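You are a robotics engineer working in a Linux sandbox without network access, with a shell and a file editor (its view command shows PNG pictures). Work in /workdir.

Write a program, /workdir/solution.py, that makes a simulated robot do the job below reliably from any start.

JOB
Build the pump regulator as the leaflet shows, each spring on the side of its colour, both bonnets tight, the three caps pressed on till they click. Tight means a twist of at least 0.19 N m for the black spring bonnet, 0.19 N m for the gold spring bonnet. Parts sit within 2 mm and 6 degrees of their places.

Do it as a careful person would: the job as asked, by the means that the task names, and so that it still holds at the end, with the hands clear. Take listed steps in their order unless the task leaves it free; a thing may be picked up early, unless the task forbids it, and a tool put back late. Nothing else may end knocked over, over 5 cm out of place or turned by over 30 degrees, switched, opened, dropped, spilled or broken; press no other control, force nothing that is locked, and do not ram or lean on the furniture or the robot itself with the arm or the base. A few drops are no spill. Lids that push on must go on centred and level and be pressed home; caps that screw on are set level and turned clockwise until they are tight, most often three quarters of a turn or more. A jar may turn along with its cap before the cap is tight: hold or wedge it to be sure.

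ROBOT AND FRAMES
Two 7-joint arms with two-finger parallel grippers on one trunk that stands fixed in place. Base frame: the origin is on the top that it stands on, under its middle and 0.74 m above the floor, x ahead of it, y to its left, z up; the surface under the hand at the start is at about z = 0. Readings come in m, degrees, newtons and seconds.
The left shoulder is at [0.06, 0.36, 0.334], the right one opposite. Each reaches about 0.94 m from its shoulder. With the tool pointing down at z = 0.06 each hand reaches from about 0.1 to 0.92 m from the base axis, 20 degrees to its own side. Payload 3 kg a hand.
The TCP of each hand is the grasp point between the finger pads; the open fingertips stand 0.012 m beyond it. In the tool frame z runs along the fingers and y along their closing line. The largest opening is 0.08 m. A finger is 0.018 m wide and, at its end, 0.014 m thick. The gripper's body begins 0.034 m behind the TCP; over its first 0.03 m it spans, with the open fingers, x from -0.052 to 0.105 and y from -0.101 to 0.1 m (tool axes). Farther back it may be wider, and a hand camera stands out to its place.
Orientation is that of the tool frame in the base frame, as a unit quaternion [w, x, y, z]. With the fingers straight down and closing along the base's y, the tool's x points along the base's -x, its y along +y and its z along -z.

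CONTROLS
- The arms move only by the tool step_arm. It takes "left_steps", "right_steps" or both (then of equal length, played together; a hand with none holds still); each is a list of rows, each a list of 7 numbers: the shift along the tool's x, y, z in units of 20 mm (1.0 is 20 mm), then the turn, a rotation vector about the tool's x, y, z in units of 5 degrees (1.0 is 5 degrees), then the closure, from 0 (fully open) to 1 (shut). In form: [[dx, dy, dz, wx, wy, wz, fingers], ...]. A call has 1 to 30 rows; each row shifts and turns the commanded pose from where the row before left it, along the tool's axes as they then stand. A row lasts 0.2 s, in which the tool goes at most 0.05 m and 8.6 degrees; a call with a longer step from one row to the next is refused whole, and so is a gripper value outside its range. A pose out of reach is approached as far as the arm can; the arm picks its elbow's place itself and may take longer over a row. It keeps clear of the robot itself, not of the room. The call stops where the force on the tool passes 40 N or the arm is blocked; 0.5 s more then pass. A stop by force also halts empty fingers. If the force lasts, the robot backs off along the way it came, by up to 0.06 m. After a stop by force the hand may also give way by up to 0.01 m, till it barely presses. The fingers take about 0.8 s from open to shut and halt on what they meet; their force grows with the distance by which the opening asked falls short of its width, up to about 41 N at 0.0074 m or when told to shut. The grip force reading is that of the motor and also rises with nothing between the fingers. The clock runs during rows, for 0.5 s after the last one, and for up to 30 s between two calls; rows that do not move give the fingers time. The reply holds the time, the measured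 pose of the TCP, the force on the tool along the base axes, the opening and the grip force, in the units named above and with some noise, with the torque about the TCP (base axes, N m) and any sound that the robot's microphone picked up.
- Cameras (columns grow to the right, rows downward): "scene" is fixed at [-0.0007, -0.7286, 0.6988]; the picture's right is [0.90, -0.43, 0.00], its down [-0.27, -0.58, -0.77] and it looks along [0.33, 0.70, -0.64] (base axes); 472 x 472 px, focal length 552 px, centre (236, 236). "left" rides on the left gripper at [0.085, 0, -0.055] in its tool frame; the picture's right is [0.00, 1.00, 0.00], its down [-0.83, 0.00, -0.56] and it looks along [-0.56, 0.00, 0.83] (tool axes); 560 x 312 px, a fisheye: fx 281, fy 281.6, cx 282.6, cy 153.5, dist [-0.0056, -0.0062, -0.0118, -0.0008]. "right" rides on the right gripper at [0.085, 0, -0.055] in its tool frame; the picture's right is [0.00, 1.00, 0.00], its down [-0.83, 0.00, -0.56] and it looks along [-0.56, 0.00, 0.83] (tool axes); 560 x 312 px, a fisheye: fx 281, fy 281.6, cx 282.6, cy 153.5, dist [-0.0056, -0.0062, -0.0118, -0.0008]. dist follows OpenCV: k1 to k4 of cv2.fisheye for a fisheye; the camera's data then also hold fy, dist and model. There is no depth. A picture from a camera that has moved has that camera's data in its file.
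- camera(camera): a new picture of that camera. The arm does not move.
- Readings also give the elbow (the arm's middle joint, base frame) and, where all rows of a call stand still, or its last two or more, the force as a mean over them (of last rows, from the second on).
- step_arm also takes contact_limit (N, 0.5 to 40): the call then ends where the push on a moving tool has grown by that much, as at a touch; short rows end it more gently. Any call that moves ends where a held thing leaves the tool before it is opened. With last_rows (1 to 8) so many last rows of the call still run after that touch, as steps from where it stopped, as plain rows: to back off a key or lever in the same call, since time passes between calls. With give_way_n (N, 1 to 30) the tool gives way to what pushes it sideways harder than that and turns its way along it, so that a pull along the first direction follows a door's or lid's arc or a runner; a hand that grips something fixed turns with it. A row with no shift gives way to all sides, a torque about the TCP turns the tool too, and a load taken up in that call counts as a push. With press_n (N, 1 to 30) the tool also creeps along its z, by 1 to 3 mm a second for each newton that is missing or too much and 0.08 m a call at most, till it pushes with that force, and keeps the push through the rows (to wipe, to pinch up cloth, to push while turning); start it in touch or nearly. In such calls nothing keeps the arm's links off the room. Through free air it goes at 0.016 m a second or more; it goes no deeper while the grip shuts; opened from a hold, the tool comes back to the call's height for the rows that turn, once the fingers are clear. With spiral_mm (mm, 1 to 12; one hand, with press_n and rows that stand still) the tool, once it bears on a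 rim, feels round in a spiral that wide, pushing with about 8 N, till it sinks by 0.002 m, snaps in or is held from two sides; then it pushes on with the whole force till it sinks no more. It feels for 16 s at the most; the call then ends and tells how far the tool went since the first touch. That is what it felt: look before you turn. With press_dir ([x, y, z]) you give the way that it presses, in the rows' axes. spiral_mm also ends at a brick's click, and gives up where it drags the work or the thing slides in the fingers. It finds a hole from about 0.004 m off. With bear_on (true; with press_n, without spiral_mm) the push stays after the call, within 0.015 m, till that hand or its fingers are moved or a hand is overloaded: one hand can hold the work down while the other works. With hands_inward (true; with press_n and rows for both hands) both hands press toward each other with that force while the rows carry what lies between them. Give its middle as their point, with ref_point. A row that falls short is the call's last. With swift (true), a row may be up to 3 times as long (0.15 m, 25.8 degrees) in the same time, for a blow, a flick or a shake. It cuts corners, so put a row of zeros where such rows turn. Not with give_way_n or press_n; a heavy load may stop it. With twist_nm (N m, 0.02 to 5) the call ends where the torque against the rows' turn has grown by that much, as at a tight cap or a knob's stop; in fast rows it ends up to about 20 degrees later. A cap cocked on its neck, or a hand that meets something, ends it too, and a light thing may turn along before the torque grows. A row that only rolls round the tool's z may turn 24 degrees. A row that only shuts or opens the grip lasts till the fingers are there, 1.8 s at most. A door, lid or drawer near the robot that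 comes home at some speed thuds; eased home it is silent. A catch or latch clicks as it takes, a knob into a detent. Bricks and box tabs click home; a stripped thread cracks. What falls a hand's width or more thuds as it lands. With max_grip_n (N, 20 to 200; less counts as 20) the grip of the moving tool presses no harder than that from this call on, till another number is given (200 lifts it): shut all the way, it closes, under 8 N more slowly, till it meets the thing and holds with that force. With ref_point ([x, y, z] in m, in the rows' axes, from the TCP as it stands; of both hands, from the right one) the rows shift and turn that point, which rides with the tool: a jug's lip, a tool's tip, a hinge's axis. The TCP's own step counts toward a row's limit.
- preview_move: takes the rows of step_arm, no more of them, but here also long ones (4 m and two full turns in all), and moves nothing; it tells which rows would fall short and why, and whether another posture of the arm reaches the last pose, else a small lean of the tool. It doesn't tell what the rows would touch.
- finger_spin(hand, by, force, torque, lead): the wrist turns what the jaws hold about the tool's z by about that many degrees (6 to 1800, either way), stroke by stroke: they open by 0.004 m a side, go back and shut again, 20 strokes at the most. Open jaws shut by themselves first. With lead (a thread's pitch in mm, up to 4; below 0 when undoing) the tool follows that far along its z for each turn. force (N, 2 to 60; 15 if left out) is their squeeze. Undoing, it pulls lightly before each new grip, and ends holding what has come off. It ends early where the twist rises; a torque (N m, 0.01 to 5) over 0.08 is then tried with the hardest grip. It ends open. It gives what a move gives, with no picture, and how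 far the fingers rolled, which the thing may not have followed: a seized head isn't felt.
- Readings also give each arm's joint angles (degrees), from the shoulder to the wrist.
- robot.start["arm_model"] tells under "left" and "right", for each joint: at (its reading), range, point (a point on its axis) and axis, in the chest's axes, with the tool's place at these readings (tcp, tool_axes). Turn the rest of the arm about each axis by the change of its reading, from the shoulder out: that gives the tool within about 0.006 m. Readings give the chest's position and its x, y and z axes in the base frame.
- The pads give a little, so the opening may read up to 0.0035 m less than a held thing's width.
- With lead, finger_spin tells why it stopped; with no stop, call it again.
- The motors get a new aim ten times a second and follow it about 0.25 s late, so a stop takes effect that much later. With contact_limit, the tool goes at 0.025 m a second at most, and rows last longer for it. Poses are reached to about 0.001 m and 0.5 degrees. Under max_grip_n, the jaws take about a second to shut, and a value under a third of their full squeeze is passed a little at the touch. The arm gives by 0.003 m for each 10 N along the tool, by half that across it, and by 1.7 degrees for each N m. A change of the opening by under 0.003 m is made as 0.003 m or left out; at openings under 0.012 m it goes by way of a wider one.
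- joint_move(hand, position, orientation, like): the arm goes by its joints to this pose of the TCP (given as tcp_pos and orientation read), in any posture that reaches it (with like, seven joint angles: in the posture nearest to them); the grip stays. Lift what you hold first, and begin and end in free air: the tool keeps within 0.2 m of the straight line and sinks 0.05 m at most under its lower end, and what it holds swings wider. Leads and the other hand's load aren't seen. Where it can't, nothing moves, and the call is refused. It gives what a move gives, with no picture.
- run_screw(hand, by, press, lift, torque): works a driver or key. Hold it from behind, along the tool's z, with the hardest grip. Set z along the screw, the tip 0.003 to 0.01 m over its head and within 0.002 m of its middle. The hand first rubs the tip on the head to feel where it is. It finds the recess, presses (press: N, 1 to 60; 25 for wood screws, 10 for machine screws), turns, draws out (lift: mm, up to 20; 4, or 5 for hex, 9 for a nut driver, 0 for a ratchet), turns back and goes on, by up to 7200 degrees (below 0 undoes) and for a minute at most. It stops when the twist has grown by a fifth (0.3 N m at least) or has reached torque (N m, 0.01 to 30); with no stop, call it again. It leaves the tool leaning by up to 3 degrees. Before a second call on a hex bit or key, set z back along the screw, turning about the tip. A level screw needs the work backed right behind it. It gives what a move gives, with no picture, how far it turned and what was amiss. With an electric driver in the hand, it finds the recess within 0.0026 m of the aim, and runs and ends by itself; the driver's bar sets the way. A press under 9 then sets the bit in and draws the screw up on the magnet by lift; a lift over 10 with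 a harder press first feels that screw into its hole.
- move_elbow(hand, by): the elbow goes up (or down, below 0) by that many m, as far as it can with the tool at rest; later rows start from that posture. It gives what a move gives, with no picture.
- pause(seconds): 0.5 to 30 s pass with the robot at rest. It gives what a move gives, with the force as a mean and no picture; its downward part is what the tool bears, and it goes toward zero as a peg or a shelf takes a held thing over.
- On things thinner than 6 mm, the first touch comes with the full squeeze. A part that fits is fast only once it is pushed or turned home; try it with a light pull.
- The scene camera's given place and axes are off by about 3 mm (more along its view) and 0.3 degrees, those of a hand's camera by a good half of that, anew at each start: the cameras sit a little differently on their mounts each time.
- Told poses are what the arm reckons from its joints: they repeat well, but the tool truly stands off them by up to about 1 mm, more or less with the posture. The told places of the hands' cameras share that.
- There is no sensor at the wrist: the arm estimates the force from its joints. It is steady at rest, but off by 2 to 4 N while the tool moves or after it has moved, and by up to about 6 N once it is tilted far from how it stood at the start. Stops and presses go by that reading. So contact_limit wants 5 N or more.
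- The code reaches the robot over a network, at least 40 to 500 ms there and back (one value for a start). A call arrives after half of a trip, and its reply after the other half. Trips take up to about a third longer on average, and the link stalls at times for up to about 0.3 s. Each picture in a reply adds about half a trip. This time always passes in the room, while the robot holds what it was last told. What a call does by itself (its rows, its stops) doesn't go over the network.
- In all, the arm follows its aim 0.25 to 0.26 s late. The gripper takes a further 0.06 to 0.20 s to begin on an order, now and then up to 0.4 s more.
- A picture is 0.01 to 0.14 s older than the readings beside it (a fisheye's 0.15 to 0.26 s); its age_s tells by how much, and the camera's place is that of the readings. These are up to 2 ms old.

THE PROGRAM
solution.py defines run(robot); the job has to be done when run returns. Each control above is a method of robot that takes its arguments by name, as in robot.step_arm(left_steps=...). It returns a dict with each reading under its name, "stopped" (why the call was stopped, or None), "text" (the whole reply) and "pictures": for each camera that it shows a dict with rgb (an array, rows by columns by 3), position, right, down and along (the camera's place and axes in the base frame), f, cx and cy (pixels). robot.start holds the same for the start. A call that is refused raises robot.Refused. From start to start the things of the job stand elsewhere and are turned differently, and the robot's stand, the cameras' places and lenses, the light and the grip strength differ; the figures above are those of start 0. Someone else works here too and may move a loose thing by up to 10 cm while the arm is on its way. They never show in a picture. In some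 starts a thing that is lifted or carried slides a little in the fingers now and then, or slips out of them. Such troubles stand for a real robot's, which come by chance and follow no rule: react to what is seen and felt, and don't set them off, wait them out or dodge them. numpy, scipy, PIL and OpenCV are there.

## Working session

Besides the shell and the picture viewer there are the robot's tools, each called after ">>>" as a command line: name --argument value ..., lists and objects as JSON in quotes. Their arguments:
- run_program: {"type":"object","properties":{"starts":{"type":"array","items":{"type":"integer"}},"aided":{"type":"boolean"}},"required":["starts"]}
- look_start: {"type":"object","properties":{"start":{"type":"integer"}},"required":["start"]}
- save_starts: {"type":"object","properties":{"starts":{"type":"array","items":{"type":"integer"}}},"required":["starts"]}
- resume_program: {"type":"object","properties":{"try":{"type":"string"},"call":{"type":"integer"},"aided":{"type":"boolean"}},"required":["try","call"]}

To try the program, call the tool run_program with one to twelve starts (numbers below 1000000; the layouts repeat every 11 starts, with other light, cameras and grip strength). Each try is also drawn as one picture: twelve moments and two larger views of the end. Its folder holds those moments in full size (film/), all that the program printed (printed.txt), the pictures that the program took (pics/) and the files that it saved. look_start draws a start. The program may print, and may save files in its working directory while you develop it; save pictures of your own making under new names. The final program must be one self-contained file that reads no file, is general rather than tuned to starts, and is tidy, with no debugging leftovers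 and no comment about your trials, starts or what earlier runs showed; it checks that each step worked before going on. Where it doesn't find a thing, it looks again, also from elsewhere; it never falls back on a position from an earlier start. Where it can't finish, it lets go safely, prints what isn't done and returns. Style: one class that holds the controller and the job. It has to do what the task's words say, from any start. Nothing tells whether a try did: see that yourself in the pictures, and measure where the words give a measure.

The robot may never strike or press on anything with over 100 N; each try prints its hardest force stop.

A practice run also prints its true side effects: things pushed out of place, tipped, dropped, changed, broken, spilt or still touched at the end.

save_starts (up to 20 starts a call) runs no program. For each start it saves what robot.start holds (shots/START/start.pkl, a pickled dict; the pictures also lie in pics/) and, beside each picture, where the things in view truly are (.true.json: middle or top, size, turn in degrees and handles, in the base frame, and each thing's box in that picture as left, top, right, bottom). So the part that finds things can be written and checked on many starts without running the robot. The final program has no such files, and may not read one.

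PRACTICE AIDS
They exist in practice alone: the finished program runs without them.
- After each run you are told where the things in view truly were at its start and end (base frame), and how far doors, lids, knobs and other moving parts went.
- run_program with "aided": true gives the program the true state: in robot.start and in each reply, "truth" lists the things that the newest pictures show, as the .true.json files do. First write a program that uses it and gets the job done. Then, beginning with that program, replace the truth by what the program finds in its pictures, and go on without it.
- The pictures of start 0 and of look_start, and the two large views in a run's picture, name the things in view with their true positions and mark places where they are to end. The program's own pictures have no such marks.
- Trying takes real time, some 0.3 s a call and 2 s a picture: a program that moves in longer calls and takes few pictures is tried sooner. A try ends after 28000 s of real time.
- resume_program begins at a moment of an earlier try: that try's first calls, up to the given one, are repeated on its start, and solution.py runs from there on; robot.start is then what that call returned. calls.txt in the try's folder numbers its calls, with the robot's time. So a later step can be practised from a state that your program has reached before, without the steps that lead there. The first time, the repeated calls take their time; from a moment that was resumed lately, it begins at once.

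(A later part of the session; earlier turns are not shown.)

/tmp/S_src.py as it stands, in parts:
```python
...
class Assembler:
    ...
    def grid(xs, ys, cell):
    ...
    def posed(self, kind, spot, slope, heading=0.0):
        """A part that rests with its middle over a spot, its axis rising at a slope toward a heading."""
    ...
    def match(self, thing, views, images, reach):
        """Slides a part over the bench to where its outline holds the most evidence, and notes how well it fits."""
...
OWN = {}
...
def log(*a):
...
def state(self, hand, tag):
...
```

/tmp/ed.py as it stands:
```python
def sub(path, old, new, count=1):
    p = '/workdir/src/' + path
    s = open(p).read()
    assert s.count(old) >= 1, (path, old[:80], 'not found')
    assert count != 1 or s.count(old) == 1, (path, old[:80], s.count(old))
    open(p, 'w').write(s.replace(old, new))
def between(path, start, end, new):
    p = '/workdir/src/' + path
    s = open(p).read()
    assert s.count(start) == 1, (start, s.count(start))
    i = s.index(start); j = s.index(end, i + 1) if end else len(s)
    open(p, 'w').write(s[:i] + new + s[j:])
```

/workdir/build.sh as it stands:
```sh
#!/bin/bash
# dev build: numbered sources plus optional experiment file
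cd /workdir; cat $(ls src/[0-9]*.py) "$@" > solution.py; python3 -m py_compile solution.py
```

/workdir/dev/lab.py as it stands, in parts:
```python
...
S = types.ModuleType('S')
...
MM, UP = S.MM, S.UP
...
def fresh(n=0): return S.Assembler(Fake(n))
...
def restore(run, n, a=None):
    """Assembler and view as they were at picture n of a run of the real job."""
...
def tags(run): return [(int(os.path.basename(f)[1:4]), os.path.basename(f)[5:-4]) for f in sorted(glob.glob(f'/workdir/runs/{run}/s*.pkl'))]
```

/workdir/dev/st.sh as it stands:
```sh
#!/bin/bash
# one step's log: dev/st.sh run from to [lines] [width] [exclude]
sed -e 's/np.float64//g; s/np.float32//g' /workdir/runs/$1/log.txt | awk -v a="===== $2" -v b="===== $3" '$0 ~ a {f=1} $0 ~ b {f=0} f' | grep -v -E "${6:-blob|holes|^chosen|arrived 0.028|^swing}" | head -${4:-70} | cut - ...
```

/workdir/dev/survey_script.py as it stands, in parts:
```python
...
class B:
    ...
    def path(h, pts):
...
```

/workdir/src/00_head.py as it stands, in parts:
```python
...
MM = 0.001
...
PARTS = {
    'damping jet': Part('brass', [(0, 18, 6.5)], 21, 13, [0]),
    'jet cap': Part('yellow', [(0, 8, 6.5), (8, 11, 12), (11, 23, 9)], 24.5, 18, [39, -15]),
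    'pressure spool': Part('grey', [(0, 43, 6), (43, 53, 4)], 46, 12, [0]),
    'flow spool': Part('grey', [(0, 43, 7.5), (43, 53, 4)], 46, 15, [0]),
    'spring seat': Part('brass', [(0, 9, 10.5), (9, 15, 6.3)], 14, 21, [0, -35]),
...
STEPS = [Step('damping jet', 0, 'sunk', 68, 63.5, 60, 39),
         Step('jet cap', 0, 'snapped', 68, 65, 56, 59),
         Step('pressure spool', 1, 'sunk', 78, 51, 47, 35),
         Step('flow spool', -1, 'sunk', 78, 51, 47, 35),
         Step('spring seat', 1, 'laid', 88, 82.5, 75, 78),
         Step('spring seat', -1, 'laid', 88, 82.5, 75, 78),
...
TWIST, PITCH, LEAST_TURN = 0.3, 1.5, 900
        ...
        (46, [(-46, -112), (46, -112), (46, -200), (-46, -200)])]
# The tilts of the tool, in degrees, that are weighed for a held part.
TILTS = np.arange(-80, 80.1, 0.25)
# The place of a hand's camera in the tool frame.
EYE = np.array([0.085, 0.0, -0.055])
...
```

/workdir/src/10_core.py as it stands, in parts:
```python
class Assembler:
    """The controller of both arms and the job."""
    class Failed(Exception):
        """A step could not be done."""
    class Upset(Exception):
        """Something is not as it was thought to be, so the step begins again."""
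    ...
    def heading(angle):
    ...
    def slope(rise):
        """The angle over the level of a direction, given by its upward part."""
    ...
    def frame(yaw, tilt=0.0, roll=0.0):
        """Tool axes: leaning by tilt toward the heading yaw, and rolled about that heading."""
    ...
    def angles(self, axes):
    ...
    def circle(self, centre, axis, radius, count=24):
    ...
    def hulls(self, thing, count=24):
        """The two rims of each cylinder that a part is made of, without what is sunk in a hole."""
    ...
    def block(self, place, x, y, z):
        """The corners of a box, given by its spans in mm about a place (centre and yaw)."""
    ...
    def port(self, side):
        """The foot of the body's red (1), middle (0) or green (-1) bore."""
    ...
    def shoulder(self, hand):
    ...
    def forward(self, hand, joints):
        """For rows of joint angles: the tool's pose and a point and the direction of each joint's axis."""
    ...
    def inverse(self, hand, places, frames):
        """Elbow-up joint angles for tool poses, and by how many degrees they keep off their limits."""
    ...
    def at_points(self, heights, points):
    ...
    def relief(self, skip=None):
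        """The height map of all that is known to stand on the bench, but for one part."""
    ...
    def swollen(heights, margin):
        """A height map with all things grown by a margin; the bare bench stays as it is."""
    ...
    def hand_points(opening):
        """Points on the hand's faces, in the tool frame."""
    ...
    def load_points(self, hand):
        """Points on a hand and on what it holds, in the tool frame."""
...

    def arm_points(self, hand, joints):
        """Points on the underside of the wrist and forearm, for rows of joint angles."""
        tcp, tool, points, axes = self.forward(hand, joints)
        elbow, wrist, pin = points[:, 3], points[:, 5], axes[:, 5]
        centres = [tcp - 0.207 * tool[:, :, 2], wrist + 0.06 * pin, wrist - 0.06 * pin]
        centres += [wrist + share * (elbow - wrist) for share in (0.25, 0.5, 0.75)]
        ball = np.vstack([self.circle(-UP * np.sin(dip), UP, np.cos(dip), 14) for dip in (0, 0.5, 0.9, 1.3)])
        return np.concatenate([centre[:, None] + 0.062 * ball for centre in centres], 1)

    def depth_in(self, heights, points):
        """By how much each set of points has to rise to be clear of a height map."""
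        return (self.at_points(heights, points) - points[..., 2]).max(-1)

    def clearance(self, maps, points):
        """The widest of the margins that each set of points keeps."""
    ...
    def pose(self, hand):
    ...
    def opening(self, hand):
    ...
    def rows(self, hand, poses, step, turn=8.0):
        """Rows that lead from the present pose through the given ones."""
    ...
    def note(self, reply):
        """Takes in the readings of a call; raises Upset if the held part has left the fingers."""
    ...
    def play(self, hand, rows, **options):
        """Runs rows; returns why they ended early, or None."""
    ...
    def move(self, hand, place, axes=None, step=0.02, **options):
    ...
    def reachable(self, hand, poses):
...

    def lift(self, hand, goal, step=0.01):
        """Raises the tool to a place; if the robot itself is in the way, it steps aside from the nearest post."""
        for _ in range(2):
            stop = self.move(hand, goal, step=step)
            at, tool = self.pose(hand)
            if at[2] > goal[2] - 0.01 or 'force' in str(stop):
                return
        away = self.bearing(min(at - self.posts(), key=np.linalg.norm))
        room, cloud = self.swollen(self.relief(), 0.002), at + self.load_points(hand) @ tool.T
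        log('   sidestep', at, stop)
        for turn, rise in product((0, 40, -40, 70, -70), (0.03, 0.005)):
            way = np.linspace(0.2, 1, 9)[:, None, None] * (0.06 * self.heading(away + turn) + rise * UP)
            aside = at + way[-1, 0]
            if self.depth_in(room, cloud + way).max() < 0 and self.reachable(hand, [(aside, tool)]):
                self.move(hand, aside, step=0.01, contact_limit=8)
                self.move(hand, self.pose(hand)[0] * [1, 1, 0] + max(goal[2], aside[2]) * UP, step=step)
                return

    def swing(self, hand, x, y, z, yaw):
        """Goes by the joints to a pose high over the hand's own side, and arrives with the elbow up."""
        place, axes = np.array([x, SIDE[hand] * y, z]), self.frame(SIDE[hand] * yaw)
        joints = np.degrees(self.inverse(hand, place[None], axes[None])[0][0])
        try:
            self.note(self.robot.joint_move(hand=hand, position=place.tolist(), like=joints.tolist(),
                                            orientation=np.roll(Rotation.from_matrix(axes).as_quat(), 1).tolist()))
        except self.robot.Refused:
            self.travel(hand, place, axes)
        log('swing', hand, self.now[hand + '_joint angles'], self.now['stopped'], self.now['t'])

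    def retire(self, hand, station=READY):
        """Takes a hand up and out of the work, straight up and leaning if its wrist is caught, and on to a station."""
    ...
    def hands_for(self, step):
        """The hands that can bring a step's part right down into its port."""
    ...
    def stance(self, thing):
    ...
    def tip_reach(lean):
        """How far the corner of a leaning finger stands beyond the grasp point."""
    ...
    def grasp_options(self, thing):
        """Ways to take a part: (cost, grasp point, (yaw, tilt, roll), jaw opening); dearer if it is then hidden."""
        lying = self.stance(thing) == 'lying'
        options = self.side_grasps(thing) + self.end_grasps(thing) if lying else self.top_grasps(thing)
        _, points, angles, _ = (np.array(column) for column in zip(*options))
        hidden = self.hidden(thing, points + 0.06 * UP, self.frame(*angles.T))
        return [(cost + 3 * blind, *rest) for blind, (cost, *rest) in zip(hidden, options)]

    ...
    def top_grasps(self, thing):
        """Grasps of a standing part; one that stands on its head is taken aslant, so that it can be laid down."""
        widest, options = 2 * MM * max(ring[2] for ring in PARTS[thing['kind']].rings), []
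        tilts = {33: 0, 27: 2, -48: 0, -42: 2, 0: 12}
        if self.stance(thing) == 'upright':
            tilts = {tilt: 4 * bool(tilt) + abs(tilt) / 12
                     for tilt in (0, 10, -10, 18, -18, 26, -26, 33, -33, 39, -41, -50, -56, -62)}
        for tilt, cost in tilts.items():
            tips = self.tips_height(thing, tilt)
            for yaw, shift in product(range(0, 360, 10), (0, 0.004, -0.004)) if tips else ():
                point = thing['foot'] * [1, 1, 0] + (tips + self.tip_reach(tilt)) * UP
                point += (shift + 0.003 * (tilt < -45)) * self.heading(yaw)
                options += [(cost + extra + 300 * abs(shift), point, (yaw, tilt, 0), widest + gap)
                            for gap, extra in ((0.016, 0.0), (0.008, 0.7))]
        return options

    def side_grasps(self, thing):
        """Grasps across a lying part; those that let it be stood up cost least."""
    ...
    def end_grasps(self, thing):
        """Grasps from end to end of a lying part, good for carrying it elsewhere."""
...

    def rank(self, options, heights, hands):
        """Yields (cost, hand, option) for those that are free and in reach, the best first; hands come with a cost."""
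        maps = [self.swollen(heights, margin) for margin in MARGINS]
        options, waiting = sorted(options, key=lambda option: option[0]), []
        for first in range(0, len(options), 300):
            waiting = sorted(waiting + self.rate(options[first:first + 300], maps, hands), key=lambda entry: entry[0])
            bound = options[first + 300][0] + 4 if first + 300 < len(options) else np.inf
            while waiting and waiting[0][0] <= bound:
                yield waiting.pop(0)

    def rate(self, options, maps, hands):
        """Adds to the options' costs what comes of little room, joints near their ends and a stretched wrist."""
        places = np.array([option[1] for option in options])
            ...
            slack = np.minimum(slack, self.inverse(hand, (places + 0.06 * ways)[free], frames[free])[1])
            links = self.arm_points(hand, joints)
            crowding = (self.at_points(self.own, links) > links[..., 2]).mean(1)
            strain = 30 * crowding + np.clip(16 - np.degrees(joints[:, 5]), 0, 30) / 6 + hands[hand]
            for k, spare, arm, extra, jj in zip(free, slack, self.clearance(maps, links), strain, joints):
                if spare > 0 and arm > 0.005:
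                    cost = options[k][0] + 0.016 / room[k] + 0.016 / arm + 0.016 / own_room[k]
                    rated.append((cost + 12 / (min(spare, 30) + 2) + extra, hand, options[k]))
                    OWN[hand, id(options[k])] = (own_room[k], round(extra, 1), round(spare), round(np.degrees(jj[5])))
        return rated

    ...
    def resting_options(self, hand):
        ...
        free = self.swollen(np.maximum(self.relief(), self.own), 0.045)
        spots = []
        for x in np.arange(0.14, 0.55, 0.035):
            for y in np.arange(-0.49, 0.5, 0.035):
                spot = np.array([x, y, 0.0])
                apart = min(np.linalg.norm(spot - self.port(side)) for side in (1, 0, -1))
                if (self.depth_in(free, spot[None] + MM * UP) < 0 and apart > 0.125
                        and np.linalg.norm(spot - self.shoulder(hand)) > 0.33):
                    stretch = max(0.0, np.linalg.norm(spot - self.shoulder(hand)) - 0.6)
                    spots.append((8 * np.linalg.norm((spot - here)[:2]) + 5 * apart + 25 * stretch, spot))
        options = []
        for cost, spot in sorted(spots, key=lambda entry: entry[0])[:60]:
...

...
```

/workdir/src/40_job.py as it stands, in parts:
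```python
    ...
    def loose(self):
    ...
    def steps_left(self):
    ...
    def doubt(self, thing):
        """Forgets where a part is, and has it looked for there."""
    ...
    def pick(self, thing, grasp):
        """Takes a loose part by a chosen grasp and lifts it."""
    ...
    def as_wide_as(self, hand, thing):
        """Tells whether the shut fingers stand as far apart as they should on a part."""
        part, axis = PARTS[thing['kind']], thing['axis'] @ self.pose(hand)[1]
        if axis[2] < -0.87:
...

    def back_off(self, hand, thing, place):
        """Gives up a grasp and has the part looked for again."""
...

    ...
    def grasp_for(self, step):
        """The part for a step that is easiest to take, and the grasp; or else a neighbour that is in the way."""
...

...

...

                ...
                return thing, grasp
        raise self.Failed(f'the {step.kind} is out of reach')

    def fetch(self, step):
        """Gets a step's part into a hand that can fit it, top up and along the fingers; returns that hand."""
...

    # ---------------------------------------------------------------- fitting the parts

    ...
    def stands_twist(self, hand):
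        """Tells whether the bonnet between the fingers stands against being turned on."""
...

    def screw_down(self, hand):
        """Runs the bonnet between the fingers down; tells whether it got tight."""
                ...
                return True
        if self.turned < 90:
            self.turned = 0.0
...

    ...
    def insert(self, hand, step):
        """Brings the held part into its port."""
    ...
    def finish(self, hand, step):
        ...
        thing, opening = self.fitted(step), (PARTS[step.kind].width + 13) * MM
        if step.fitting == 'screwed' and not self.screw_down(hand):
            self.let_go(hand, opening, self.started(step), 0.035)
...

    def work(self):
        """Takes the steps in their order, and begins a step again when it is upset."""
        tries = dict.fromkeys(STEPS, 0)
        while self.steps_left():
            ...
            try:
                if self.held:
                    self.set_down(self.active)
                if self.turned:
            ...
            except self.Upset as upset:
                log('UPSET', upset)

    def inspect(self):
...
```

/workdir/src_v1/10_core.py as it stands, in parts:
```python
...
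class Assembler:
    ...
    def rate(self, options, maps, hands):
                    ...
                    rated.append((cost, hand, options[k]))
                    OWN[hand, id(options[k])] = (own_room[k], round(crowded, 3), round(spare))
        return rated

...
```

```bash
cd /workdir && dev/st.sh 034_start71 "spring seat -1" "zzz" 900 210 "blob|holes|^chosen|arrived 0.028|\[pic|truth (spring g|red|green|black|gold|flow|press)" > /tmp/l.txt; wc -l /tmp/l.txt; head -44 /tmp/l.txt | tail -36; grep -o "row [0-9]*: [a-z ]*" /tmp/l.txt | sed 's/row [0-9]*//' | sort | uniq -c
```

```text
54 /tmp/l.txt
  try 9.2 left [ 0.0202 -0.1191  0.014 ] [110   0   0] 0.037000000000000005 ((0.007), (2.8), 29, 14)
   preview 20 left hand would fall short: row 18 (row 18: the arm would meet the robot's body; short by 0.017 m and 5.0 degrees; no clear postur
  try 9.9 left [ 0.0189 -0.1154  0.014 ] [120   0   0] 0.037000000000000005 ((0.004), (3.1), 29, 13)
   preview 20 left hand would fall short: row 18 (row 18: the arm would meet the robot's body; short by 0.026 m and 7.0 degrees; no clear postur
  try 10.1 left [ 0.0189 -0.1154  0.014 ] [80  0  0] 0.037000000000000005 ((0.004), (3.1), 20, 13)
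   preview 20 left hand would fall short: row 18 (row 18: the arm would meet the robot's body; short by 0.024 m and 8.0 degrees; no clear postur
  try 10.5 left [ 0.0189 -0.1154  0.014 ] [70  0  0] 0.037000000000000005 ((0.004), (3.1), 10, 13)
   preview 20 left hand would fall short: row 18 (row 18: the arm would meet the robot's body; short by 0.017 m and 6.0 degrees; no clear postur
  try 11.0 left [ 0.0189 -0.1154  0.0162] [130  18   0] 0.037000000000000005 ((0.011), (1.2), 39, 36)
travel left [ 0.0189 -0.1154  0.0762] [130.  18.   0.] top 0.36 miss 0.002 None [62.1, 24.1, 28.8, 131.9, 0.0, 40.9, -140.2]
   elbow [79.6, 21.5, 12.2, 131.9, 11.0, 41.4, -147.9] 548.2
   confirm spring seat fit 0.97 seen 0.97 edges 0.78 [1.1 0.6 0. ]
         truth spring seat upright [ 0.02   -0.1147  0.0075] err [-0.   1.3 -0.5] tilt 0 age 0
   flip 0.78 0.56
   confirm spring seat fit 0.97 seen 0.97 edges 0.75 [-0.2  0.3  0. ]
         truth spring seat upright [ 0.0198 -0.1145  0.0075] err [-0.2  1.5 -0.5] tilt 0 age 0
   flip 0.75 0.47
   arrived 0.0 [ 0.2 -0.4 -0.3]
   shut [ 0.0201 -0.115   0.016 ] F [ 0.4 -0.6  0.9] T [-0.13, -0.05, -0.03] w 0.0197 34.8 None t 555.4
LOST spring seat [ 0.0196 -0.1138  0.0613] stopped in row 6 (left hand): the held thing left the tool; the commanded pose is now the measured one
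UPSET the part has slipped out
look round [ 0.0196 -0.1138  0.0613]
  try 9.9 left [-0.0034 -0.0945  0.14  ] [-40 -15   0] 0.08 ((0.007), (1.1), 31, 43)
   preview 16 left hand would fall short: row 5, 6, 7, 8, 9, 10, 11, 12, 13, 14, 15, 16 (row 5: the arm would meet the robot's body; short by 0.
  try 11.6 left [-0.0034 -0.0945  0.17  ] [-40 -15   0] 0.08 ((0.007), (1.0), 32, 47)
   preview 16 left hand would fall short: row 5, 6, 7, 8, 9, 10, 11, 12, 13, 14, 15, 16 (row 5: the arm would meet the robot's body; short by 0.
  try 13.7 left [-0.0034 -0.0945  0.21  ] [-40 -15   0] 0.08 ((0.007), (0.6), 33, 53)
   preview 16 left hand would fall short: row 5, 6, 7, 8, 9, 10, 11, 12, 13, 14, 15, 16 (row 5: the arm would meet the robot's body; short by 0.
travel left [0.44 0.44 0.36] [-0.  0.  0.] top 0.36 miss 0.0008 None [5.0, -30.6, -15.0, 143.8, -8.5, 66.2, -4.4]
swing left [-11.3, -29.5, -0.4, 143.8, -0.4, 65.7, -11.4] None 567.3
  try 9.9 left [-0.0034 -0.0945  0.14  ] [-40 -15   0] 0.08 ((0.007), (1.1), 31, 43)
   preview 20 left hand would fall short: row 18 (row 18: the arm would meet the robot's body; short by 0.039 m and 2.0 degrees; another posture
  try 11.6 left [-0.0034 -0.0945  0.17  ] [-40 -15   0] 0.08 ((0.007), (1.0), 32, 47)
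   preview 19 left hand would fall short: row 17 (row 17: the arm would meet the robot's body; short by 0.035 m and 1.0 degrees; another posture
  try 13.7 left [-0.0034 -0.0945  0.21  ] [-40 -15   0] 0.08 ((0.007), (0.6), 33, 53)
   preview 19 left hand would fall short: row 17, 18, 19 (row 17: the arm would meet the robot's body; short by 0.031 m and 1.0 degrees; another
     13 : the arm would meet the robot
```

```bash
cd /workdir && grep -n -B2 -A1 finger_spin runs/034_start67/calls.txt | head -12; cat src/exp7.py; cat > src/exp8.py <<'EOF'


def run(robot):
    hand = 'right'
    def show(r): print(r['t'], np.round(r[hand + '_tcp_pos'], 4), np.round(Rotation.from_quat(np.roll(r[hand + '_orientation'], -1)).as_euler('ZXY', degrees=True), 1), r[hand + '_joint angles'], r[hand + '_contact_force'], r[hand + '_grip_width'], r.get('fingers rolled'), str(r['stopped'])[:60])
    show(robot.start)
    r = robot.finger_spin(hand=hand, by=720, force=20, torque=0.3, lead=1.5); show(r)
    print([l for l in r['text'].split('\n') if not l.startswith(('left', 'right', 'chest', 'truth'))])
EOF
./build.sh src/exp8.py
```

```text
475-475 784.6 s step_arm
476-476 786.0 s step_arm
477:477 837.7 s finger_spin
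478:478 901.5 s finger_spin
479:479 917.0 s finger_spin
480-480 918.3 s step_arm
--
492-492 940.8 s step_arm
493-493 942.8 s step_arm
494:494 955.2 s finger_spin
495-495 957.0 s step_arm

def run(robot):
    a = Assembler(robot)
    hand = a.active = 'right'
    def show(tag):
        print(tag, '|', ' | '.join(l for l in a.now['text'].split('\n') if not l.startswith(('left', 'chest', 'truth', 'head'))))
    show('start')
    a.now = robot.finger_spin(hand=hand, by=720, force=30, torque=TWIST, lead=PITCH); show('spin')
```

>>> resume_program --try "034_start67" --call 477 --aided true

```text
start 67: the program ran to its end; ended at 902 s after 1 calls; force stops 1, the hardest at 45 N; side effects: none; picture: runs/035_start67/film.png
truly, at the start (base frame, m): pressure spool middle [0.254, -0.275, 0.033], turned -102.0 degrees; spring seat middle [0.089, 0.244, 0.008], turned 95.0 degrees; red regulator spring middle [0.09, -0.102, 0.018], turned -136.0 degrees; spring guide middle [0.137, -0.095, 0.011], turned -70.0 degrees; flow spool middle [0.385, -0.065, 0.027], turned 112.0 degrees; spring seat middle [0.371, -0.368, 0.008], turned 28.0 degrees; green regulator spring middle [0.311, 0.34, 0.018], turned -76.0 degrees; spring guide middle [0.249, -0.165, 0.011], turned -31.0 degrees; damping jet middle [0.222, -0.125, 0.009], turned -103.0 degrees; black spring bonnet middle [0.485, -0.312, 0.017], turned -33.0 degrees; red tamper cap middle [0.093, 0.165, 0.009], turned 47.0 degrees; gold spring bonnet middle [0.245, -0.017, 0.019], turned 78.0 degrees; green tamper cap middle [0.102, -0.209, 0.009], turned 111.0 degrees; jet cap middle [0.165, 0.067, 0.012], turned -22.0 degrees; regulator leaflet middle [0.534, -0.001, 0.133], turned -92.0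 degrees; left spool carrier middle [0.243, -0.324, 0.009], turned -102.0 degrees
truly, at the end (base frame, m): pressure spool middle [0.32, -0.022, 0.062], turned 107.0 degrees; spring seat middle [0.32, -0.118, 0.086], turned -5.0 degrees; flow spool middle [0.32, -0.118, 0.062], turned 100.0 degrees; spring seat middle [0.32, -0.022, 0.086], turned 58.0 degrees; green regulator spring middle [0.319, -0.118, 0.105], turned -77.0 degrees; spring guide middle [0.319, -0.118, 0.122], turned 148.0 degrees; black spring bonnet middle [0.32, -0.022, 0.109], turned 76.0 degrees; red tamper cap middle [0.093, 0.165, 0.009], turned 47.0 degrees; gold spring bonnet middle [0.245, -0.017, 0.019], turned 78.0 degrees; green tamper cap middle [0.102, -0.209, 0.009], turned 111.0 degrees; jet cap middle [0.32, -0.07, 0.071], turned 168.0 degrees; regulator leaflet middle [0.534, -0.001, 0.133], turned -92.0 degrees; right spool carrier middle [0.23, 0.17, 0.009], turned -90.0 degrees; left spool carrier middle [0.243, -0.324, 0.009], turned -102.0 degrees
837.7 [ 0.3193 -0.0221  0.1345] [  -0.5   -0.  -179.2] [31.8, 1.9, 20.4, 151.3, 0.0, 27.4, 52.7] [0.2, -0.2, 0.6] 0.0535 720.0 None
901.5 [ 0.3114 -0.0247  0.1324] [  15.9   -0.  -179.3] [28.5, 1.4, 24.4, 152.6, -0.3, 26.7, 37.3] [-0.3, 0.4, 0.3] 0.0535 720.0 None
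['t: 901.5', 'stops so far: 1, the hardest at 45 N', 'fingers rolled: 720.0', 'strokes: 6']
```

```bash
cd /workdir && cat > src/exp8.py <<'EOF'


def run(robot):
    hand = 'right'
    def show(r): print(r['t'], np.round(r[hand + '_tcp_pos'], 4), np.round(Rotation.from_quat(np.roll(r[hand + '_orientation'], -1)).as_euler('ZXY', degrees=True), 1), np.round(r[hand + '_joint angles']), r[hand + '_contact_force'], r[hand + '_torque'], r[hand + '_grip_width'], r.get('fingers rolled'), str(r['stopped'])[:40], [t['yaw'] if 'yaw' in t else t.get('turn') for t in r.get('truth') or [] if 'black' in t['name']])
    for _ in range(7):
        r = robot.finger_spin(hand=hand, by=120, force=20, torque=0.3, lead=1.5); show(r)
EOF
./build.sh src/exp8.py
```

```text
(no output)
```

>>> resume_program --try "034_start67" --call 477

```text
start 67: the program ran to its end; ended at 956 s after 7 calls; force stops 0; side effects: none; picture: runs/036_start67/film.png
truly, at the start (base frame, m): pressure spool middle [0.254, -0.275, 0.033], turned -102.0 degrees; spring seat middle [0.089, 0.244, 0.008], turned 95.0 degrees; red regulator spring middle [0.09, -0.102, 0.018], turned -136.0 degrees; spring guide middle [0.137, -0.095, 0.011], turned -70.0 degrees; flow spool middle [0.385, -0.065, 0.027], turned 112.0 degrees; spring seat middle [0.371, -0.368, 0.008], turned 28.0 degrees; green regulator spring middle [0.311, 0.34, 0.018], turned -76.0 degrees; spring guide middle [0.249, -0.165, 0.011], turned -31.0 degrees; damping jet middle [0.222, -0.125, 0.009], turned -103.0 degrees; black spring bonnet middle [0.485, -0.312, 0.017], turned -33.0 degrees; red tamper cap middle [0.093, 0.165, 0.009], turned 47.0 degrees; gold spring bonnet middle [0.245, -0.017,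 0.019], turned 78.0 degrees; green tamper cap middle [0.102, -0.209, 0.009], turned 111.0 degrees; jet cap middle [0.165, 0.067, 0.012], turned -22.0 degrees; regulator leaflet middle [0.534, -0.001, 0.133], turned -92.0 degrees; left spool carrier middle [0.243, -0.324, 0.009], turned -102.0 degrees
truly, at the end (base frame, m): spring seat middle [0.32, -0.118, 0.086], turned -5.0 degrees; green regulator spring middle [0.319, -0.118, 0.105], turned -77.0 degrees; spring guide middle [0.319, -0.118, 0.122], turned 148.0 degrees; black spring bonnet middle [0.32, -0.022, 0.109], turned 73.0 degrees; red tamper cap middle [0.093, 0.165, 0.009], turned 47.0 degrees; gold spring bonnet middle [0.245, -0.017, 0.019], turned 78.0 degrees; green tamper cap middle [0.102, -0.209, 0.009], turned 111.0 degrees; jet cap middle [0.32, -0.07, 0.071], turned 168.0 degrees; regulator leaflet middle [0.534, -0.001, 0.133], turned -92.0 degrees; right spool carrier middle [0.23, 0.17, 0.009], turned -90.0 degrees; left spool carrier middle [0.243, -0.324, 0.009], turned -102.0 degrees
853.4 [ 0.3206 -0.0221  0.1341] [  -0.8   -0.4 -178.9] [ 31.   2.  21. 151.  -0.  28.  53.] [-0.1, 0.8, 0.6] [0.0, 0.17, 0.01] 0.053 120.0 None []
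869.9 [ 0.3205 -0.0229  0.1338] [  -0.5   -0.5 -178.7] [ 30.   2.  22. 151.  -0.  28.  53.] [1.1, 0.9, -0.1] [0.03, 0.24, -0.01] 0.0538 120.0 None []
885.9 [ 0.3199 -0.0221  0.1341] [  -0.9   -0.6 -178.7] [ 30.   2.  22. 151.  -0.  28.  53.] [0.2, 1.0, 0.7] [0.08, 0.17, -0.06] 0.0533 120.0 None []
901.9 [ 0.3204 -0.0224  0.1342] [  -0.8   -0.  -178.4] [ 29.   2.  23. 151.   1.  28.  52.] [0.8, 0.3, 0.0] [0.25, 0.07, 0.05] 0.0528 120.0 None []
917.3 [ 0.3204 -0.0224  0.1337] [  -1.1    0.2 -178.6] [ 29.   2.  23. 151.   1.  28.  52.] [0.0, 0.6, 0.6] [0.03, 0.03, -0.06] 0.0538 120.0 None []
943.5 [ 0.3205 -0.0222  0.1328] [  19.5   -0.  -179.4] [ 28.   2.  24. 151.  -1.  27.  34.] [1.0, 0.4, -0.4] [0.02, 0.01, 0.02] 0.0535 101.0 the twist at the wrist rose to the torqu []
956.4 [ 0.3208 -0.0221  0.1328] [  14.5   -0.  -179.4] [ 28.   2.  24. 151.  -1.  27.  39.] [0.9, 1.1, 0.9] [-0.09, 0.22, 0.03] 0.0526 2.0 the twist at the wrist rose to the torqu []
```

```bash
cd /workdir && tail -10 /tmp/l.txt | cut -c1-200; cat > /tmp/t6.py <<'EOF'
import sys; sys.path.insert(0,'/workdir/dev')
from ranks import *
import itertools
run='034_start71'; n=tags(run)[-1][0]
a,v=restore(run,n)
for t in v['truth']: print(t['name'],t['centre'],t['tilt']) if np.linalg.norm(np.array(t['centre'][:2])-[0.05,-0.09])<0.15 else None
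t=a.posed('spring seat',np.array([0.051,-0.094,0]),90)
for c,h,o in itertools.islice(a.rank(a.grasp_options(t),a.relief(t),dict(left=0,right=0)),5): print(round(c,1),h,o[1:],S.OWN[h,id(o)])
EOF
python3 /tmp/t6.py
```

```text
  try 4.4 left [ 0.0346 -0.1398  0.14  ] [120   0   0] 0.08 ((0.016), (1.1), 33, 32)
   preview 20 left hand would fall short: row 18 (row 18: the arm would meet the robot's body; short by 0.008 m and 2.0 degrees; another posture
  try 4.8 left [ 0.0596 -0.1831  0.14  ] [120   0   0] 0.08 ((0.007), (0.2), 41, 35)
travel left [ 0.0596 -0.1831  0.14  ] [120.   0.   0.] top 0.36 miss 0.0018 None [53.0, 20.1, 36.5, 128.2, -20.2, 37.1, -136.0]
  try 8.2 left [ 0.0948 -0.0864  0.14  ] [200   0   0] 0.08 ((0.007), (0.8), 22, 29)
travel left [ 0.0948 -0.0864  0.14  ] [-160.    0.    0.] top 0.16 miss 0.0005 None [32.7, 6.2, 51.4, 147.5, -9.7, 28.7, -67.5]
         truth spring seat lying [ 0.049  -0.0918  0.0095] err [-2.   2.2  1.5] tilt 180 age 0
travel left [0.44 0.44 0.36] [-0.  0.  0.] top 0.36 miss 0.001 None [-27.4, -30.5, 13.9, 143.7, 7.7, 66.1, -18.7]
swing left [-78.4, -14.0, -0.6, 126.9, -0.2, 66.9, -33.8] None 595.1
END 595.1
spring seat [0.051, -0.094, 0.008] 180
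spring guide [0.129, 0.032, 0.011] 0
left spool carrier [0.096, -0.143, 0.009] 0
14.9 left (array([ 0.051 , -0.094 ,  0.0255]), (150, 39, 0), 0.037000000000000005) (np.float64(0.007), np.float64(0.0), 42, 54)
15.6 left (array([ 0.051 , -0.094 ,  0.0255]), (150, 39, 0), 0.029) (np.float64(0.007), np.float64(0.0), 42, 54)
16.1 left (array([ 0.0475, -0.092 ,  0.0255]), (150, 39, 0), 0.037000000000000005) (np.float64(0.007), np.float64(0.0), 42, 54)
16.8 left (array([ 0.0475, -0.092 ,  0.0255]), (150, 39, 0), 0.029) (np.float64(0.007), np.float64(0.0), 42, 54)
16.8 left (array([ 0.051, -0.094,  0.017]), (340, -33, 0), 0.029) (np.float64(0.004), np.float64(0.0), 39, 42)
```

```bash
cd /workdir && cat > /tmp/t7.py <<'EOF'
import sys,re; sys.path.insert(0,'/workdir/dev')
from lab import *
a=fresh(0); D={}
for f in glob.glob('/workdir/runs/03[034]_*/log.txt')+glob.glob('/workdir/runs/02[6-8]_*/log.txt'):
    L=open(f).read().split('\n')
    for l,n in zip(L,L[1:]):
        m=re.match(r'  try \S+ (\w+) \[([^\]]*)\] \[([^\]]*)\]',l)
        if not m: continue
        key=(m.group(1),tuple(np.round([float(x) for x in m.group(2).split()],3)),tuple(float(x) for x in m.group(3).split()))
        if n.startswith('chosen'): D[key]='ok'
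        elif 'preview' in n and 'row 1 ' not in n and 'row 1,' not in n and key not in D:
            D[key]='other' if 'other arm' in n else 'body' if "robot's body" in n else 'else'
import collections; print(collections.Counter(D.values()))
R=collections.defaultdict(list)
for hand in S.SIDE:
    ks=[k for k in D if k[0]==hand]; P=np.array([k[1] for k in ks]); F=a.frame(*np.array([k[2] for k in ks]).T)
    other='left' if hand=='right' else 'right'
    sh=a.shoulder(other)+0.334*UP
    ds=[];dc=[]
    for h in (0,0.06):
        j,sl=a.inverse(hand,P+h*UP,F); tcp,tool,pts,ax=a.forward(hand,j)
        el,wr,pin=pts[:,3],pts[:,5],ax[:,5]
        C=np.stack([tcp-0.207*tool[:,:,2],tcp-0.3*tool[:,:,2],wr+0.06*pin,wr-0.06*pin]+[wr+s*(el-wr) for s in (0.25,0.5,0.75)],1)
        ds.append(np.linalg.norm(C[:,:,None]-(sh+np.array([[0.06,0,0],[0,0,0],[-0.06,0,0]])),axis=-1).min((1,2)))
        dc.append(np.linalg.norm((C-[-0.012,0,0])[...,:2],axis=-1).min(1))
    for k,d,c in zip(ks,np.min(ds,0),np.min(dc,0)): R[D[k]].append((d,c))
for r,v in R.items():
    v=np.array(v); print(r,'shoulder',np.round(np.percentile(v[:,0],[0,1,2,5,25,50,75,90,100]),3),'post',np.round(np.percentile(v[:,1],[0,1,2,5,25,50,75,90,100]),3))
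EOF
python3 /tmp/t7.py
```

```text
Counter({'ok': 1269, 'other': 188, 'body': 92, 'else': 42})
ok shoulder [0.09  0.11  0.125 0.145 0.246 0.327 0.452 0.686 0.891] post [0.032 0.044 0.059 0.083 0.164 0.235 0.273 0.41  0.592]
body shoulder [0.086 0.087 0.087 0.135 0.171 0.205 0.244 0.479 0.863] post [0.011 0.029 0.031 0.031 0.058 0.107 0.157 0.303 0.492]
other shoulder [0.033 0.059 0.063 0.069 0.097 0.122 0.14  0.21  0.261] post [0.027 0.052 0.054 0.073 0.126 0.138 0.166 0.194 0.28 ]
else shoulder [0.123 0.125 0.127 0.136 0.219 0.236 0.246 0.259 0.64 ] post [0.133 0.138 0.143 0.157 0.163 0.188 0.208 0.211 0.36 ]
```

```bash
cd /workdir && cat > /tmp/e4.py <<'EOF'
import sys; sys.path.insert(0,'/tmp')
from ed import *
# other shoulder
between('10_core.py', "    def arm_points(self", "    def depth_in(", '''    def arm_centres(self, hand, joints):
        """Points along the middle of the wrist and forearm, for rows of joint angles."""
        tcp, tool, points, axes = self.forward(hand, joints)
        elbow, wrist, pin = points[:, 3], points[:, 5], axes[:, 5]
        centres = [tcp - 0.207 * tool[:, :, 2], wrist + 0.06 * pin, wrist - 0.06 * pin]
        return np.stack(centres + [wrist + share * (elbow - wrist) for share in (0.25, 0.5, 0.75)], 1)

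    def arm_points(self, hand, joints):
        """Points on the underside of the wrist and forearm, for rows of joint angles."""
        ball = np.vstack([self.circle(-UP * np.sin(dip), UP, np.cos(dip), 14) for dip in (0, 0.5, 0.9, 1.3)])
        return (self.arm_centres(hand, joints)[:, :, None] + 0.062 * ball).reshape(len(joints), -1, 3)

    def strain(self, hand, joints):
        """What it costs that the arm crowds the robot's posts or the other shoulder, or stretches its wrist."""
        links = self.arm_points(hand, joints)
        crowding = (self.at_points(self.own, links) > links[..., 2]).mean(1)
        other = self.block(dict(centre=self.shoulder(hand) * [1, -1, 0], yaw=0.0), (-60, 0, 60), (0,), (270, 334))
        gap = np.linalg.norm(self.arm_centres(hand, joints)[:, :, None] - other, axis=-1).min((1, 2))
        return 30 * crowding + 100 * np.maximum(0.19 - gap, 0) + np.clip(16 - np.degrees(joints[:, 5]), 0, 30) / 6

''')
between('10_core.py', "            links = self.arm_points(hand, joints)\n            crowding = (self.at_points(self.own, links) > links[..., 2]).mean(1)\n            strain =", "                if spare > 0", '''            arm_room = self.clearance(maps, self.arm_points(hand, joints))
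            for k, spare, arm, extra in zip(free, slack, arm_room, self.strain(hand, joints) + hands[hand]):
''')
sub('10_core.py', ", round(spare), round(np.degrees(jj[5])))", ", round(spare))")
sub('10_core.py', '"""Adds to the options\' costs what comes of little room, joints near their ends and a stretched wrist."""', '"""Adds to the options\' costs what comes of little room, joints near their ends and a strained arm."""')
# escape
between('10_core.py', "    def lift(self", "    def swing(self", '''    def lift(self, hand, goal, step=0.01):
        """Raises the tool to a place; if the robot itself is in the way, it steps aside first."""
        for _ in range(2):
            stop = self.move(hand, goal, step=step)
            at, tool = self.pose(hand)
            if at[2] > goal[2] - 0.01 or 'force' in str(stop):
                return
        room, cloud = self.swollen(self.relief(), 0.002), at + self.load_points(hand) @ tool.T
        log('   sidestep', at, stop)
        for size, turn, rise in product((0.05, 0.1), (0, 45, -45, 90, -90, 135, -135, 180), (0.02, 0.0)):
            way = np.linspace(0.1, 1, 19)[:, None, None] * (size * self.heading(turn) + rise * UP)
            aside = at + way[-1, 0]
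            poses = [(aside, tool), (aside * [1, 1, 0] + max(goal[2], aside[2]) * UP, tool)]
            if self.depth_in(room, cloud + way).max() < 0 and self.reachable(hand, poses):
                self.play(hand, self.rows(hand, poses, step))
                return

''')
# rescue grasps
sub('10_core.py', '''        options = self.side_grasps(thing) + self.end_grasps(thing) if lying else self.top_grasps(thing)
''', '''        options = self.side_grasps(thing) + self.end_grasps(thing) if lying else self.top_grasps(thing)
        options += self.skew_grasps(thing) if self.stance(thing) != 'upright' else []
''')
sub('10_core.py', '''            tilts = {tilt: 4 * bool(tilt) + abs(tilt) / 12
                     for tilt in (0, 10, -10, 18, -18, 26, -26, 33, -33, 39, -41, -50, -56, -62)}
''', '''            tilts = {tilt: 4 * bool(tilt) + abs(tilt) / 12 for tilt in GRASP_TILTS}
''')
sub('00_head.py', "# The tilts of the tool, in degrees, that are weighed for a held part.\nTILTS = np.arange(-80, 80.1, 0.25)\n",
 "# The tilts of the tool, in degrees, that are weighed for taking a part, and for one that is held.\nGRASP_TILTS = (0, 10, -10, 18, -18, 26, -26, 33, -33, 39, -41, -50, -56, -62)\nTILTS = np.arange(-80, 80.1, 0.25)\n")
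sub('10_core.py', '''    def rank(self''', '''    def skew_grasps(self, thing):
        """Grasps from any side of a fallen part, good only for getting it out of a corner."""
        hull, middle, points = np.vstack(self.hulls(thing, 12)), self.middle(thing), self.hand_points(0.04)
        options = []
        for tilt, yaw in product(GRASP_TILTS, range(0, 360, 10)):
            axes, reach = self.frame(yaw, tilt), self.tip_reach(tilt)
            level = max(hull[:, 2].min() + reach, -(points @ axes[2]).min(), middle[2] + reach - 0.012) + 0.002
            point, span = middle * [1, 1, 0] + level * UP, 0.004 * np.ceil(np.ptp(hull @ axes[:, 1]) / 0.004)
            if level - reach < middle[2] - 0.002 and span < 0.07 and ((hull - point) @ axes[:, 2]).min() > -0.032:
                options += [(18 + abs(tilt) / 10 + extra, point, (yaw, tilt, 0), min(0.08, span + gap))
                            for gap, extra in ((0.016, 0.0), (0.008, 0.7))]
        return options

    def rank(self''')
between('40_job.py', "        part, axis = PARTS[thing['kind']], thing['axis'] @ self.pose(hand)[1]", "    def back_off(", '''        part, tool = PARTS[thing['kind']], self.pose(hand)[1]
        least, most = 2 * min(ring[2] for ring in part.rings), np.ptp(np.vstack(self.hulls(thing)) @ tool[:, 1]) / MM
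        if self.stance(thing) == 'upright' and tool[2, 2] < -0.87:
            least = most = part.width
        return least - 3.7 < self.opening(hand) / MM < most + 1.2

''')
# neighbours, retries
sub('10_core.py', '''        spots = []
        for x in np.arange(0.14, 0.55, 0.035):
            for y in np.arange(-0.49, 0.5, 0.035):
                spot = np.array([x, y, 0.0])
                apart = min(np.linalg.norm(spot - self.port(side)) for side in (1, 0, -1))
                if (self.depth_in(free, spot[None] + MM * UP) < 0 and apart > 0.125
                        and np.linalg.norm(spot - self.shoulder(hand)) > 0.33):
                    stretch = max(0.0, np.linalg.norm(spot - self.shoulder(hand)) - 0.6)
                    spots.append((8 * np.linalg.norm((spot - here)[:2]) + 5 * apart + 25 * stretch, spot))
''', '''        wanted = [thing['foot'] for thing in self.loose() if thing['kind'] == self.steps_left()[0].kind]
        spots = []
        for spot in self.grid((0.14, 0.55), (-0.49, 0.5), 0.035).reshape(-1, 3):
            apart = min(np.linalg.norm(spot - self.port(side)) for side in (1, 0, -1))
            reach = np.linalg.norm(spot - self.shoulder(hand))
            if self.at_points(free, spot) == 0 and apart > 0.125 and reach > 0.33:
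                cost = 8 * np.linalg.norm((spot - here)[:2]) + 5 * apart + 25 * max(0.0, reach - 0.6)
                spots.append((cost + 4 * any(np.linalg.norm(spot - foot) < 0.15 for foot in wanted), spot))
''')
between('40_job.py', "        raise self.Failed(f'the {step.kind} is out of reach')\n\n    def fetch(", "    # ---------------------------------------------------------------- fitting the parts", '''        self.misjudged.append(things[0])
        self.doubt(things[0])
        raise self.Upset('the part is out of reach')

    def fetch(self, step):
        """Gets a step's part into a hand that can fit it, top up and along the fingers; returns that hand."""
        thing, grasp = self.grasp_for(step)
        self.pick(thing, grasp)
        hand, lean = grasp[0], 90 - self.slope(-self.held['axis'][2])
        straight = lean < (3 if step.fitting == 'screwed' else 11.5)
        stands_out = self.held['foot'][2] > (PARTS[step.kind].grip - 3) * MM
        if not (thing['kind'] == step.kind and straight and stands_out and hand in self.hands_for(step)):
            raise self.Upset('the part has to be set down first')
        return hand

''')
between('40_job.py', "        tries = dict.fromkeys(STEPS, 0)", "            try:\n                if self.held:", '''        tries, reason = dict.fromkeys(STEPS, 0), None
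        while self.steps_left():
            step = self.steps_left()[0]
            log('=====', step.kind, step.side, self.now['t']) if not tries[step] else None
            tries[step] += 1
            if tries[step] > 24:
                raise self.Failed(f'the {step.kind} could not be fitted: {reason}')
''')
sub('40_job.py', "                log('UPSET', upset)\n", "                reason = str(upset)\n                log('UPSET', upset) if 'set down first' not in reason else None\n")
# spin
between('40_job.py', "    def screw_down(self", "        if self.turned < 90:", '''    def screw_down(self, hand, step):
        """Runs the bonnet between the fingers down; tells whether it got tight."""
        self.held = None
        for _ in range(5):
            self.note(self.robot.finger_spin(hand=hand, by=720, force=30, torque=TWIST, lead=PITCH))
            self.turned += self.now['fingers rolled']
            state(self, hand, 'spin %s' % self.now.get('fingers rolled'))
            stop, astray = self.now['stopped'], np.linalg.norm((self.pose(hand)[0] - self.port(step.side))[:2])
            if astray > 0.005 or stop and 'twist' not in stop:
                return False
            if stop and self.turned > LEAST_TURN and self.stands_twist(hand):
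                return True
''')
sub('40_job.py', "not self.screw_down(hand):", "not self.screw_down(hand, step):")
EOF
python3 /tmp/e4.py && ./build.sh && cat > /tmp/t6.py <<'EOF'
import sys; sys.path.insert(0,'/workdir/dev')
from ranks import *
import itertools
def top(a,t,n=3):
    t0=time.time(); o=a.grasp_options(t); t1=time.time()
    for c,h,o in itertools.islice(a.rank(o,a.relief(t),dict(left=0,right=0)),n): print('  ',round(c,1),h,o[1:],S.OWN[h,id(o)])
    print(round(t1-t0,1),round(time.time()-t1,1))
run='034_start71'; a,v=restore(run,tags(run)[-1][0])
top(a,a.posed('spring seat',np.array([0.051,-0.094,0]),-90))
top(a,a.posed('spring seat',np.array([0.049,-0.092,0]),-35,40))
run='034_start66'; a,v=restore(run,[n for n,t in tags(run) if t=='look_round'][-1]+1)
top(a,[t for t in a.things if t['kind']=='jet cap'][0])
EOF
python3 /tmp/t6.py | sed 's/np.float64//g'; python3 dev/ranks.py | awk -F: '{split($2,a," "); if(a[1]>13 || $0~/NONE|BLOCK/ || $0 ~ /^[0-9]/) print}'
```

```text
   10.6 left (array([ 0.0475, -0.092 ,  0.0225]), (150, 33, 0), 0.037000000000000005) ((0.004), (0.0), 39)
   11.3 left (array([ 0.0475, -0.092 ,  0.0225]), (150, 33, 0), 0.029) ((0.004), (0.0), 39)
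   11.5 left (array([ 0.051 , -0.094 ,  0.0225]), (140, 33, 0), 0.029) ((0.011), (0.0), 42)
0.0 0.5
   30.7 left (array([ 0.049, -0.092,  0.017]), (340, -33, 0), (0.04)) ((0.004), (0.0), 39)
   31.4 left (array([ 0.049, -0.092,  0.017]), (340, -33, 0), (0.032)) ((0.004), (0.0), 39)
   33.7 left (array([ 0.049, -0.092,  0.017]), (330, -33, 0), (0.032)) ((0.007), (0.0), 41)
0.1 0.4
   30.0 right (array([0.3342, 0.0568, 0.0219]), (90, -56, 0), (0.044)) ((0.016), (0.0), 43)
   30.7 right (array([0.3342, 0.0568, 0.0219]), (90, -56, 0), (0.036000000000000004)) ((0.016), (0.0), 43)
   32.5 right (array([0.3342, 0.0568, 0.017 ]), (90, -41, 0), (0.044)) ((0.016), (0.0), 52)
0.1 0.5
0 6.5 
     damping jet [ 0.085 -0.011]: 17.3 l [350 -41   0] own 10.4 ((0.004), (0.0), 27); 
1 5.8 
     spring seat [0.088 0.245]: 14.6 r [320 -56   0] own 8.7 ((0.007), (0.0), 42); 
     gold spring bonnet [ 0.245 -0.015]: 18.8 l [-192.    0.    0.] own 13.0 ((0.016), (0.9), 16);
2 8.8 
     red tamper cap [0.022 0.205]: 13.3 r [120  10   0] own 4.8 ((0.004), (2.1), 39); 
3 5.4 
     gold spring bonnet [0.092 0.179]: 16.5 r [79.  0.  0.] own 12.5 ((0.011), (0.2), 41);
4 7.3 
     black spring bonnet [ 0.34  -0.022]: 13.8 l [-7. 20. 15.] own 3.2 ((0.016), (0.0), 19); 
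     red tamper cap [0.306 0.253]: 17.6 l [ 80 -50   0] own 9.4 ((0.016), (0.0), 3);
5 5.5 
6 7.8 
     damping jet [0.241 0.151]: 15.7 r [150 -26   0] own 8.1 ((0.016), (1.3), 48); 
     gold spring bonnet [0.401 0.099]: 17.7 r [-23.   0.   0.] own 13.0 ((0.016), (0.0), 38); 
7 7.6 
     damping jet [0.316 0.008]: 14.3 l [280 -33   0] own 8.0 ((0.016), (0.0), 44); 
     jet cap [0.146 0.434]: 15.0 l [ 40 -62   0] own 9.2 ((0.011), (0.0), 9); 
8 6.1 
     gold spring bonnet [0.237 0.007]: 18.7 r [165. -20.   0.] own 15.0 ((0.016), (0.0), 16);
9 5.7 
10 6.9 
     black spring bonnet [ 0.391 -0.034]: 16.1 l [-83.  20.  -8.] own 3.8 ((0.016), (1.9), 32);
```

```bash
cd /workdir && cat >> /tmp/t6.py <<'EOF'
t=[t for t in a.things if t['kind']=='jet cap'][0]
print([(x['kind'],a.middle(x).round(3)) for x in a.things if np.linalg.norm(a.middle(x)-a.middle(t))<0.13], a.body)
h=a.relief(t); maps=[a.swollen(h,m) for m in S.MARGINS]
for o in a.skew_grasps(t):
    if o[2][0] in (90,270) and o[2][1] in (0,-18,18,-33) and o[0]%1>=0:
        c=o[1]+a.hand_points(o[3])@a.frame(*o[2]).T; d=a.at_points(maps[0],c)-c[:,2]; k=d.argmax()
        print(o[2],o[3],round(d[k],4),c[k].round(3))
EOF
python3 /tmp/t6.py | sed 's/np.float64//g' | tail -17
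```

```text
[('red tamper cap', array([0.283, 0.083, 0.009])), ('spring guide', array([ 0.38 , -0.009,  0.01 ])), ('jet cap', array([0.334, 0.057, 0.012]))] {'centre': array([ 0.3198, -0.0697,  0.    ]), 'yaw': (-0.04841971888121551)}
(90, 0, 0) 0.044 0.0133 [ 0.325 -0.032  0.067]
(90, 0, 0) 0.036000000000000004 0.0133 [ 0.325 -0.032  0.067]
(270, 0, 0) 0.044 0.013 [0.315 0.004 0.057]
(270, 0, 0) 0.036000000000000004 0.013 [0.315 0.004 0.057]
(90, 18, 0) 0.044 0.0375 [ 0.343 -0.048  0.032]
(90, 18, 0) 0.036000000000000004 0.0375 [ 0.343 -0.048  0.032]
(270, 18, 0) 0.044 0.0044 [0.356 0.045 0.008]
(270, 18, 0) 0.036000000000000004 0.0044 [0.352 0.045 0.008]
(90, -18, 0) 0.044 0.0044 [0.312 0.045 0.008]
(90, -18, 0) 0.036000000000000004 0.0044 [0.316 0.045 0.008]
(270, -18, 0) 0.044 0.0298 [ 0.315 -0.01   0.05 ]
(270, -18, 0) 0.036000000000000004 0.0298 [ 0.315 -0.01   0.05 ]
(90, -33, 0) 0.044 0.0002 [0.312 0.043 0.012]
(90, -33, 0) 0.036000000000000004 0.0002 [0.316 0.043 0.012]
(270, -33, 0) 0.044 0.0558 [ 0.315 -0.011  0.024]
(270, -33, 0) 0.036000000000000004 0.0558 [ 0.315 -0.011  0.024]
```

```bash
cd /workdir && cat > /tmp/e5.py <<'EOF'
import sys; sys.path.insert(0,'/tmp')
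from ed import *
sub('10_core.py', '''                options += [(18 + abs(tilt) / 10 + extra, point, (yaw, tilt, 0), min(0.08, span + gap))
                            for gap, extra in ((0.016, 0.0), (0.008, 0.7))]
''', '''                options += [(18 + abs(tilt) / 10 + 300 * abs(shift), point + shift * self.heading(yaw),
                             (yaw, tilt, 0), span + 0.01) for shift in (0, 0.004, -0.004)]
''')
EOF
python3 /tmp/e5.py; python3 /tmp/t6.py | sed 's/np.float64//g' | sed -n 5,12p; tail -1 runs/034_start67/calls.txt; cat > src/exp8.py <<'EOF'


def run(robot):
    a = Assembler(robot)
    a.active = 'left'
    a.body = dict(centre=np.array([0.32, -0.07, 0]), yaw=0.0)
    a.things = [a.posed('gold spring bonnet', np.array([0.172, -0.105, 0]), 1, 90)]
    a.closure['left'] = 0.2
    a.retire('left')
    print(a.pose('left')[0], open('log.txt').read()[-900:])
EOF
./build.sh src/exp8.py
```

```text
   30.7 left (array([ 0.049, -0.092,  0.017]), (340, -33, 0), (0.034)) ((0.004), (0.0), 39)
   31.9 left (array([ 0.0455, -0.09  ,  0.017 ]), (150, 33, 0), (0.034)) ((0.004), (0.0), 38)
   31.9 left (array([ 0.0455, -0.09  ,  0.017 ]), (330, -33, 0), (0.034)) ((0.004), (0.0), 41)
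0.1 0.6
   27.4 right (array([0.3342, 0.0608, 0.0162]), (90, -18, 0), (0.038)) ((0.016), (0.0), 45)
   28.2 right (array([0.3342, 0.0608, 0.0167]), (90, -26, 0), (0.038)) ((0.016), (0.0), 51)
   29.2 right (array([0.3342, 0.0608, 0.0162]), (270, 18, 0), (0.038)) ((0.016), (0.0), 4)
0.1 0.8
613 1082.2 s preview_move
```

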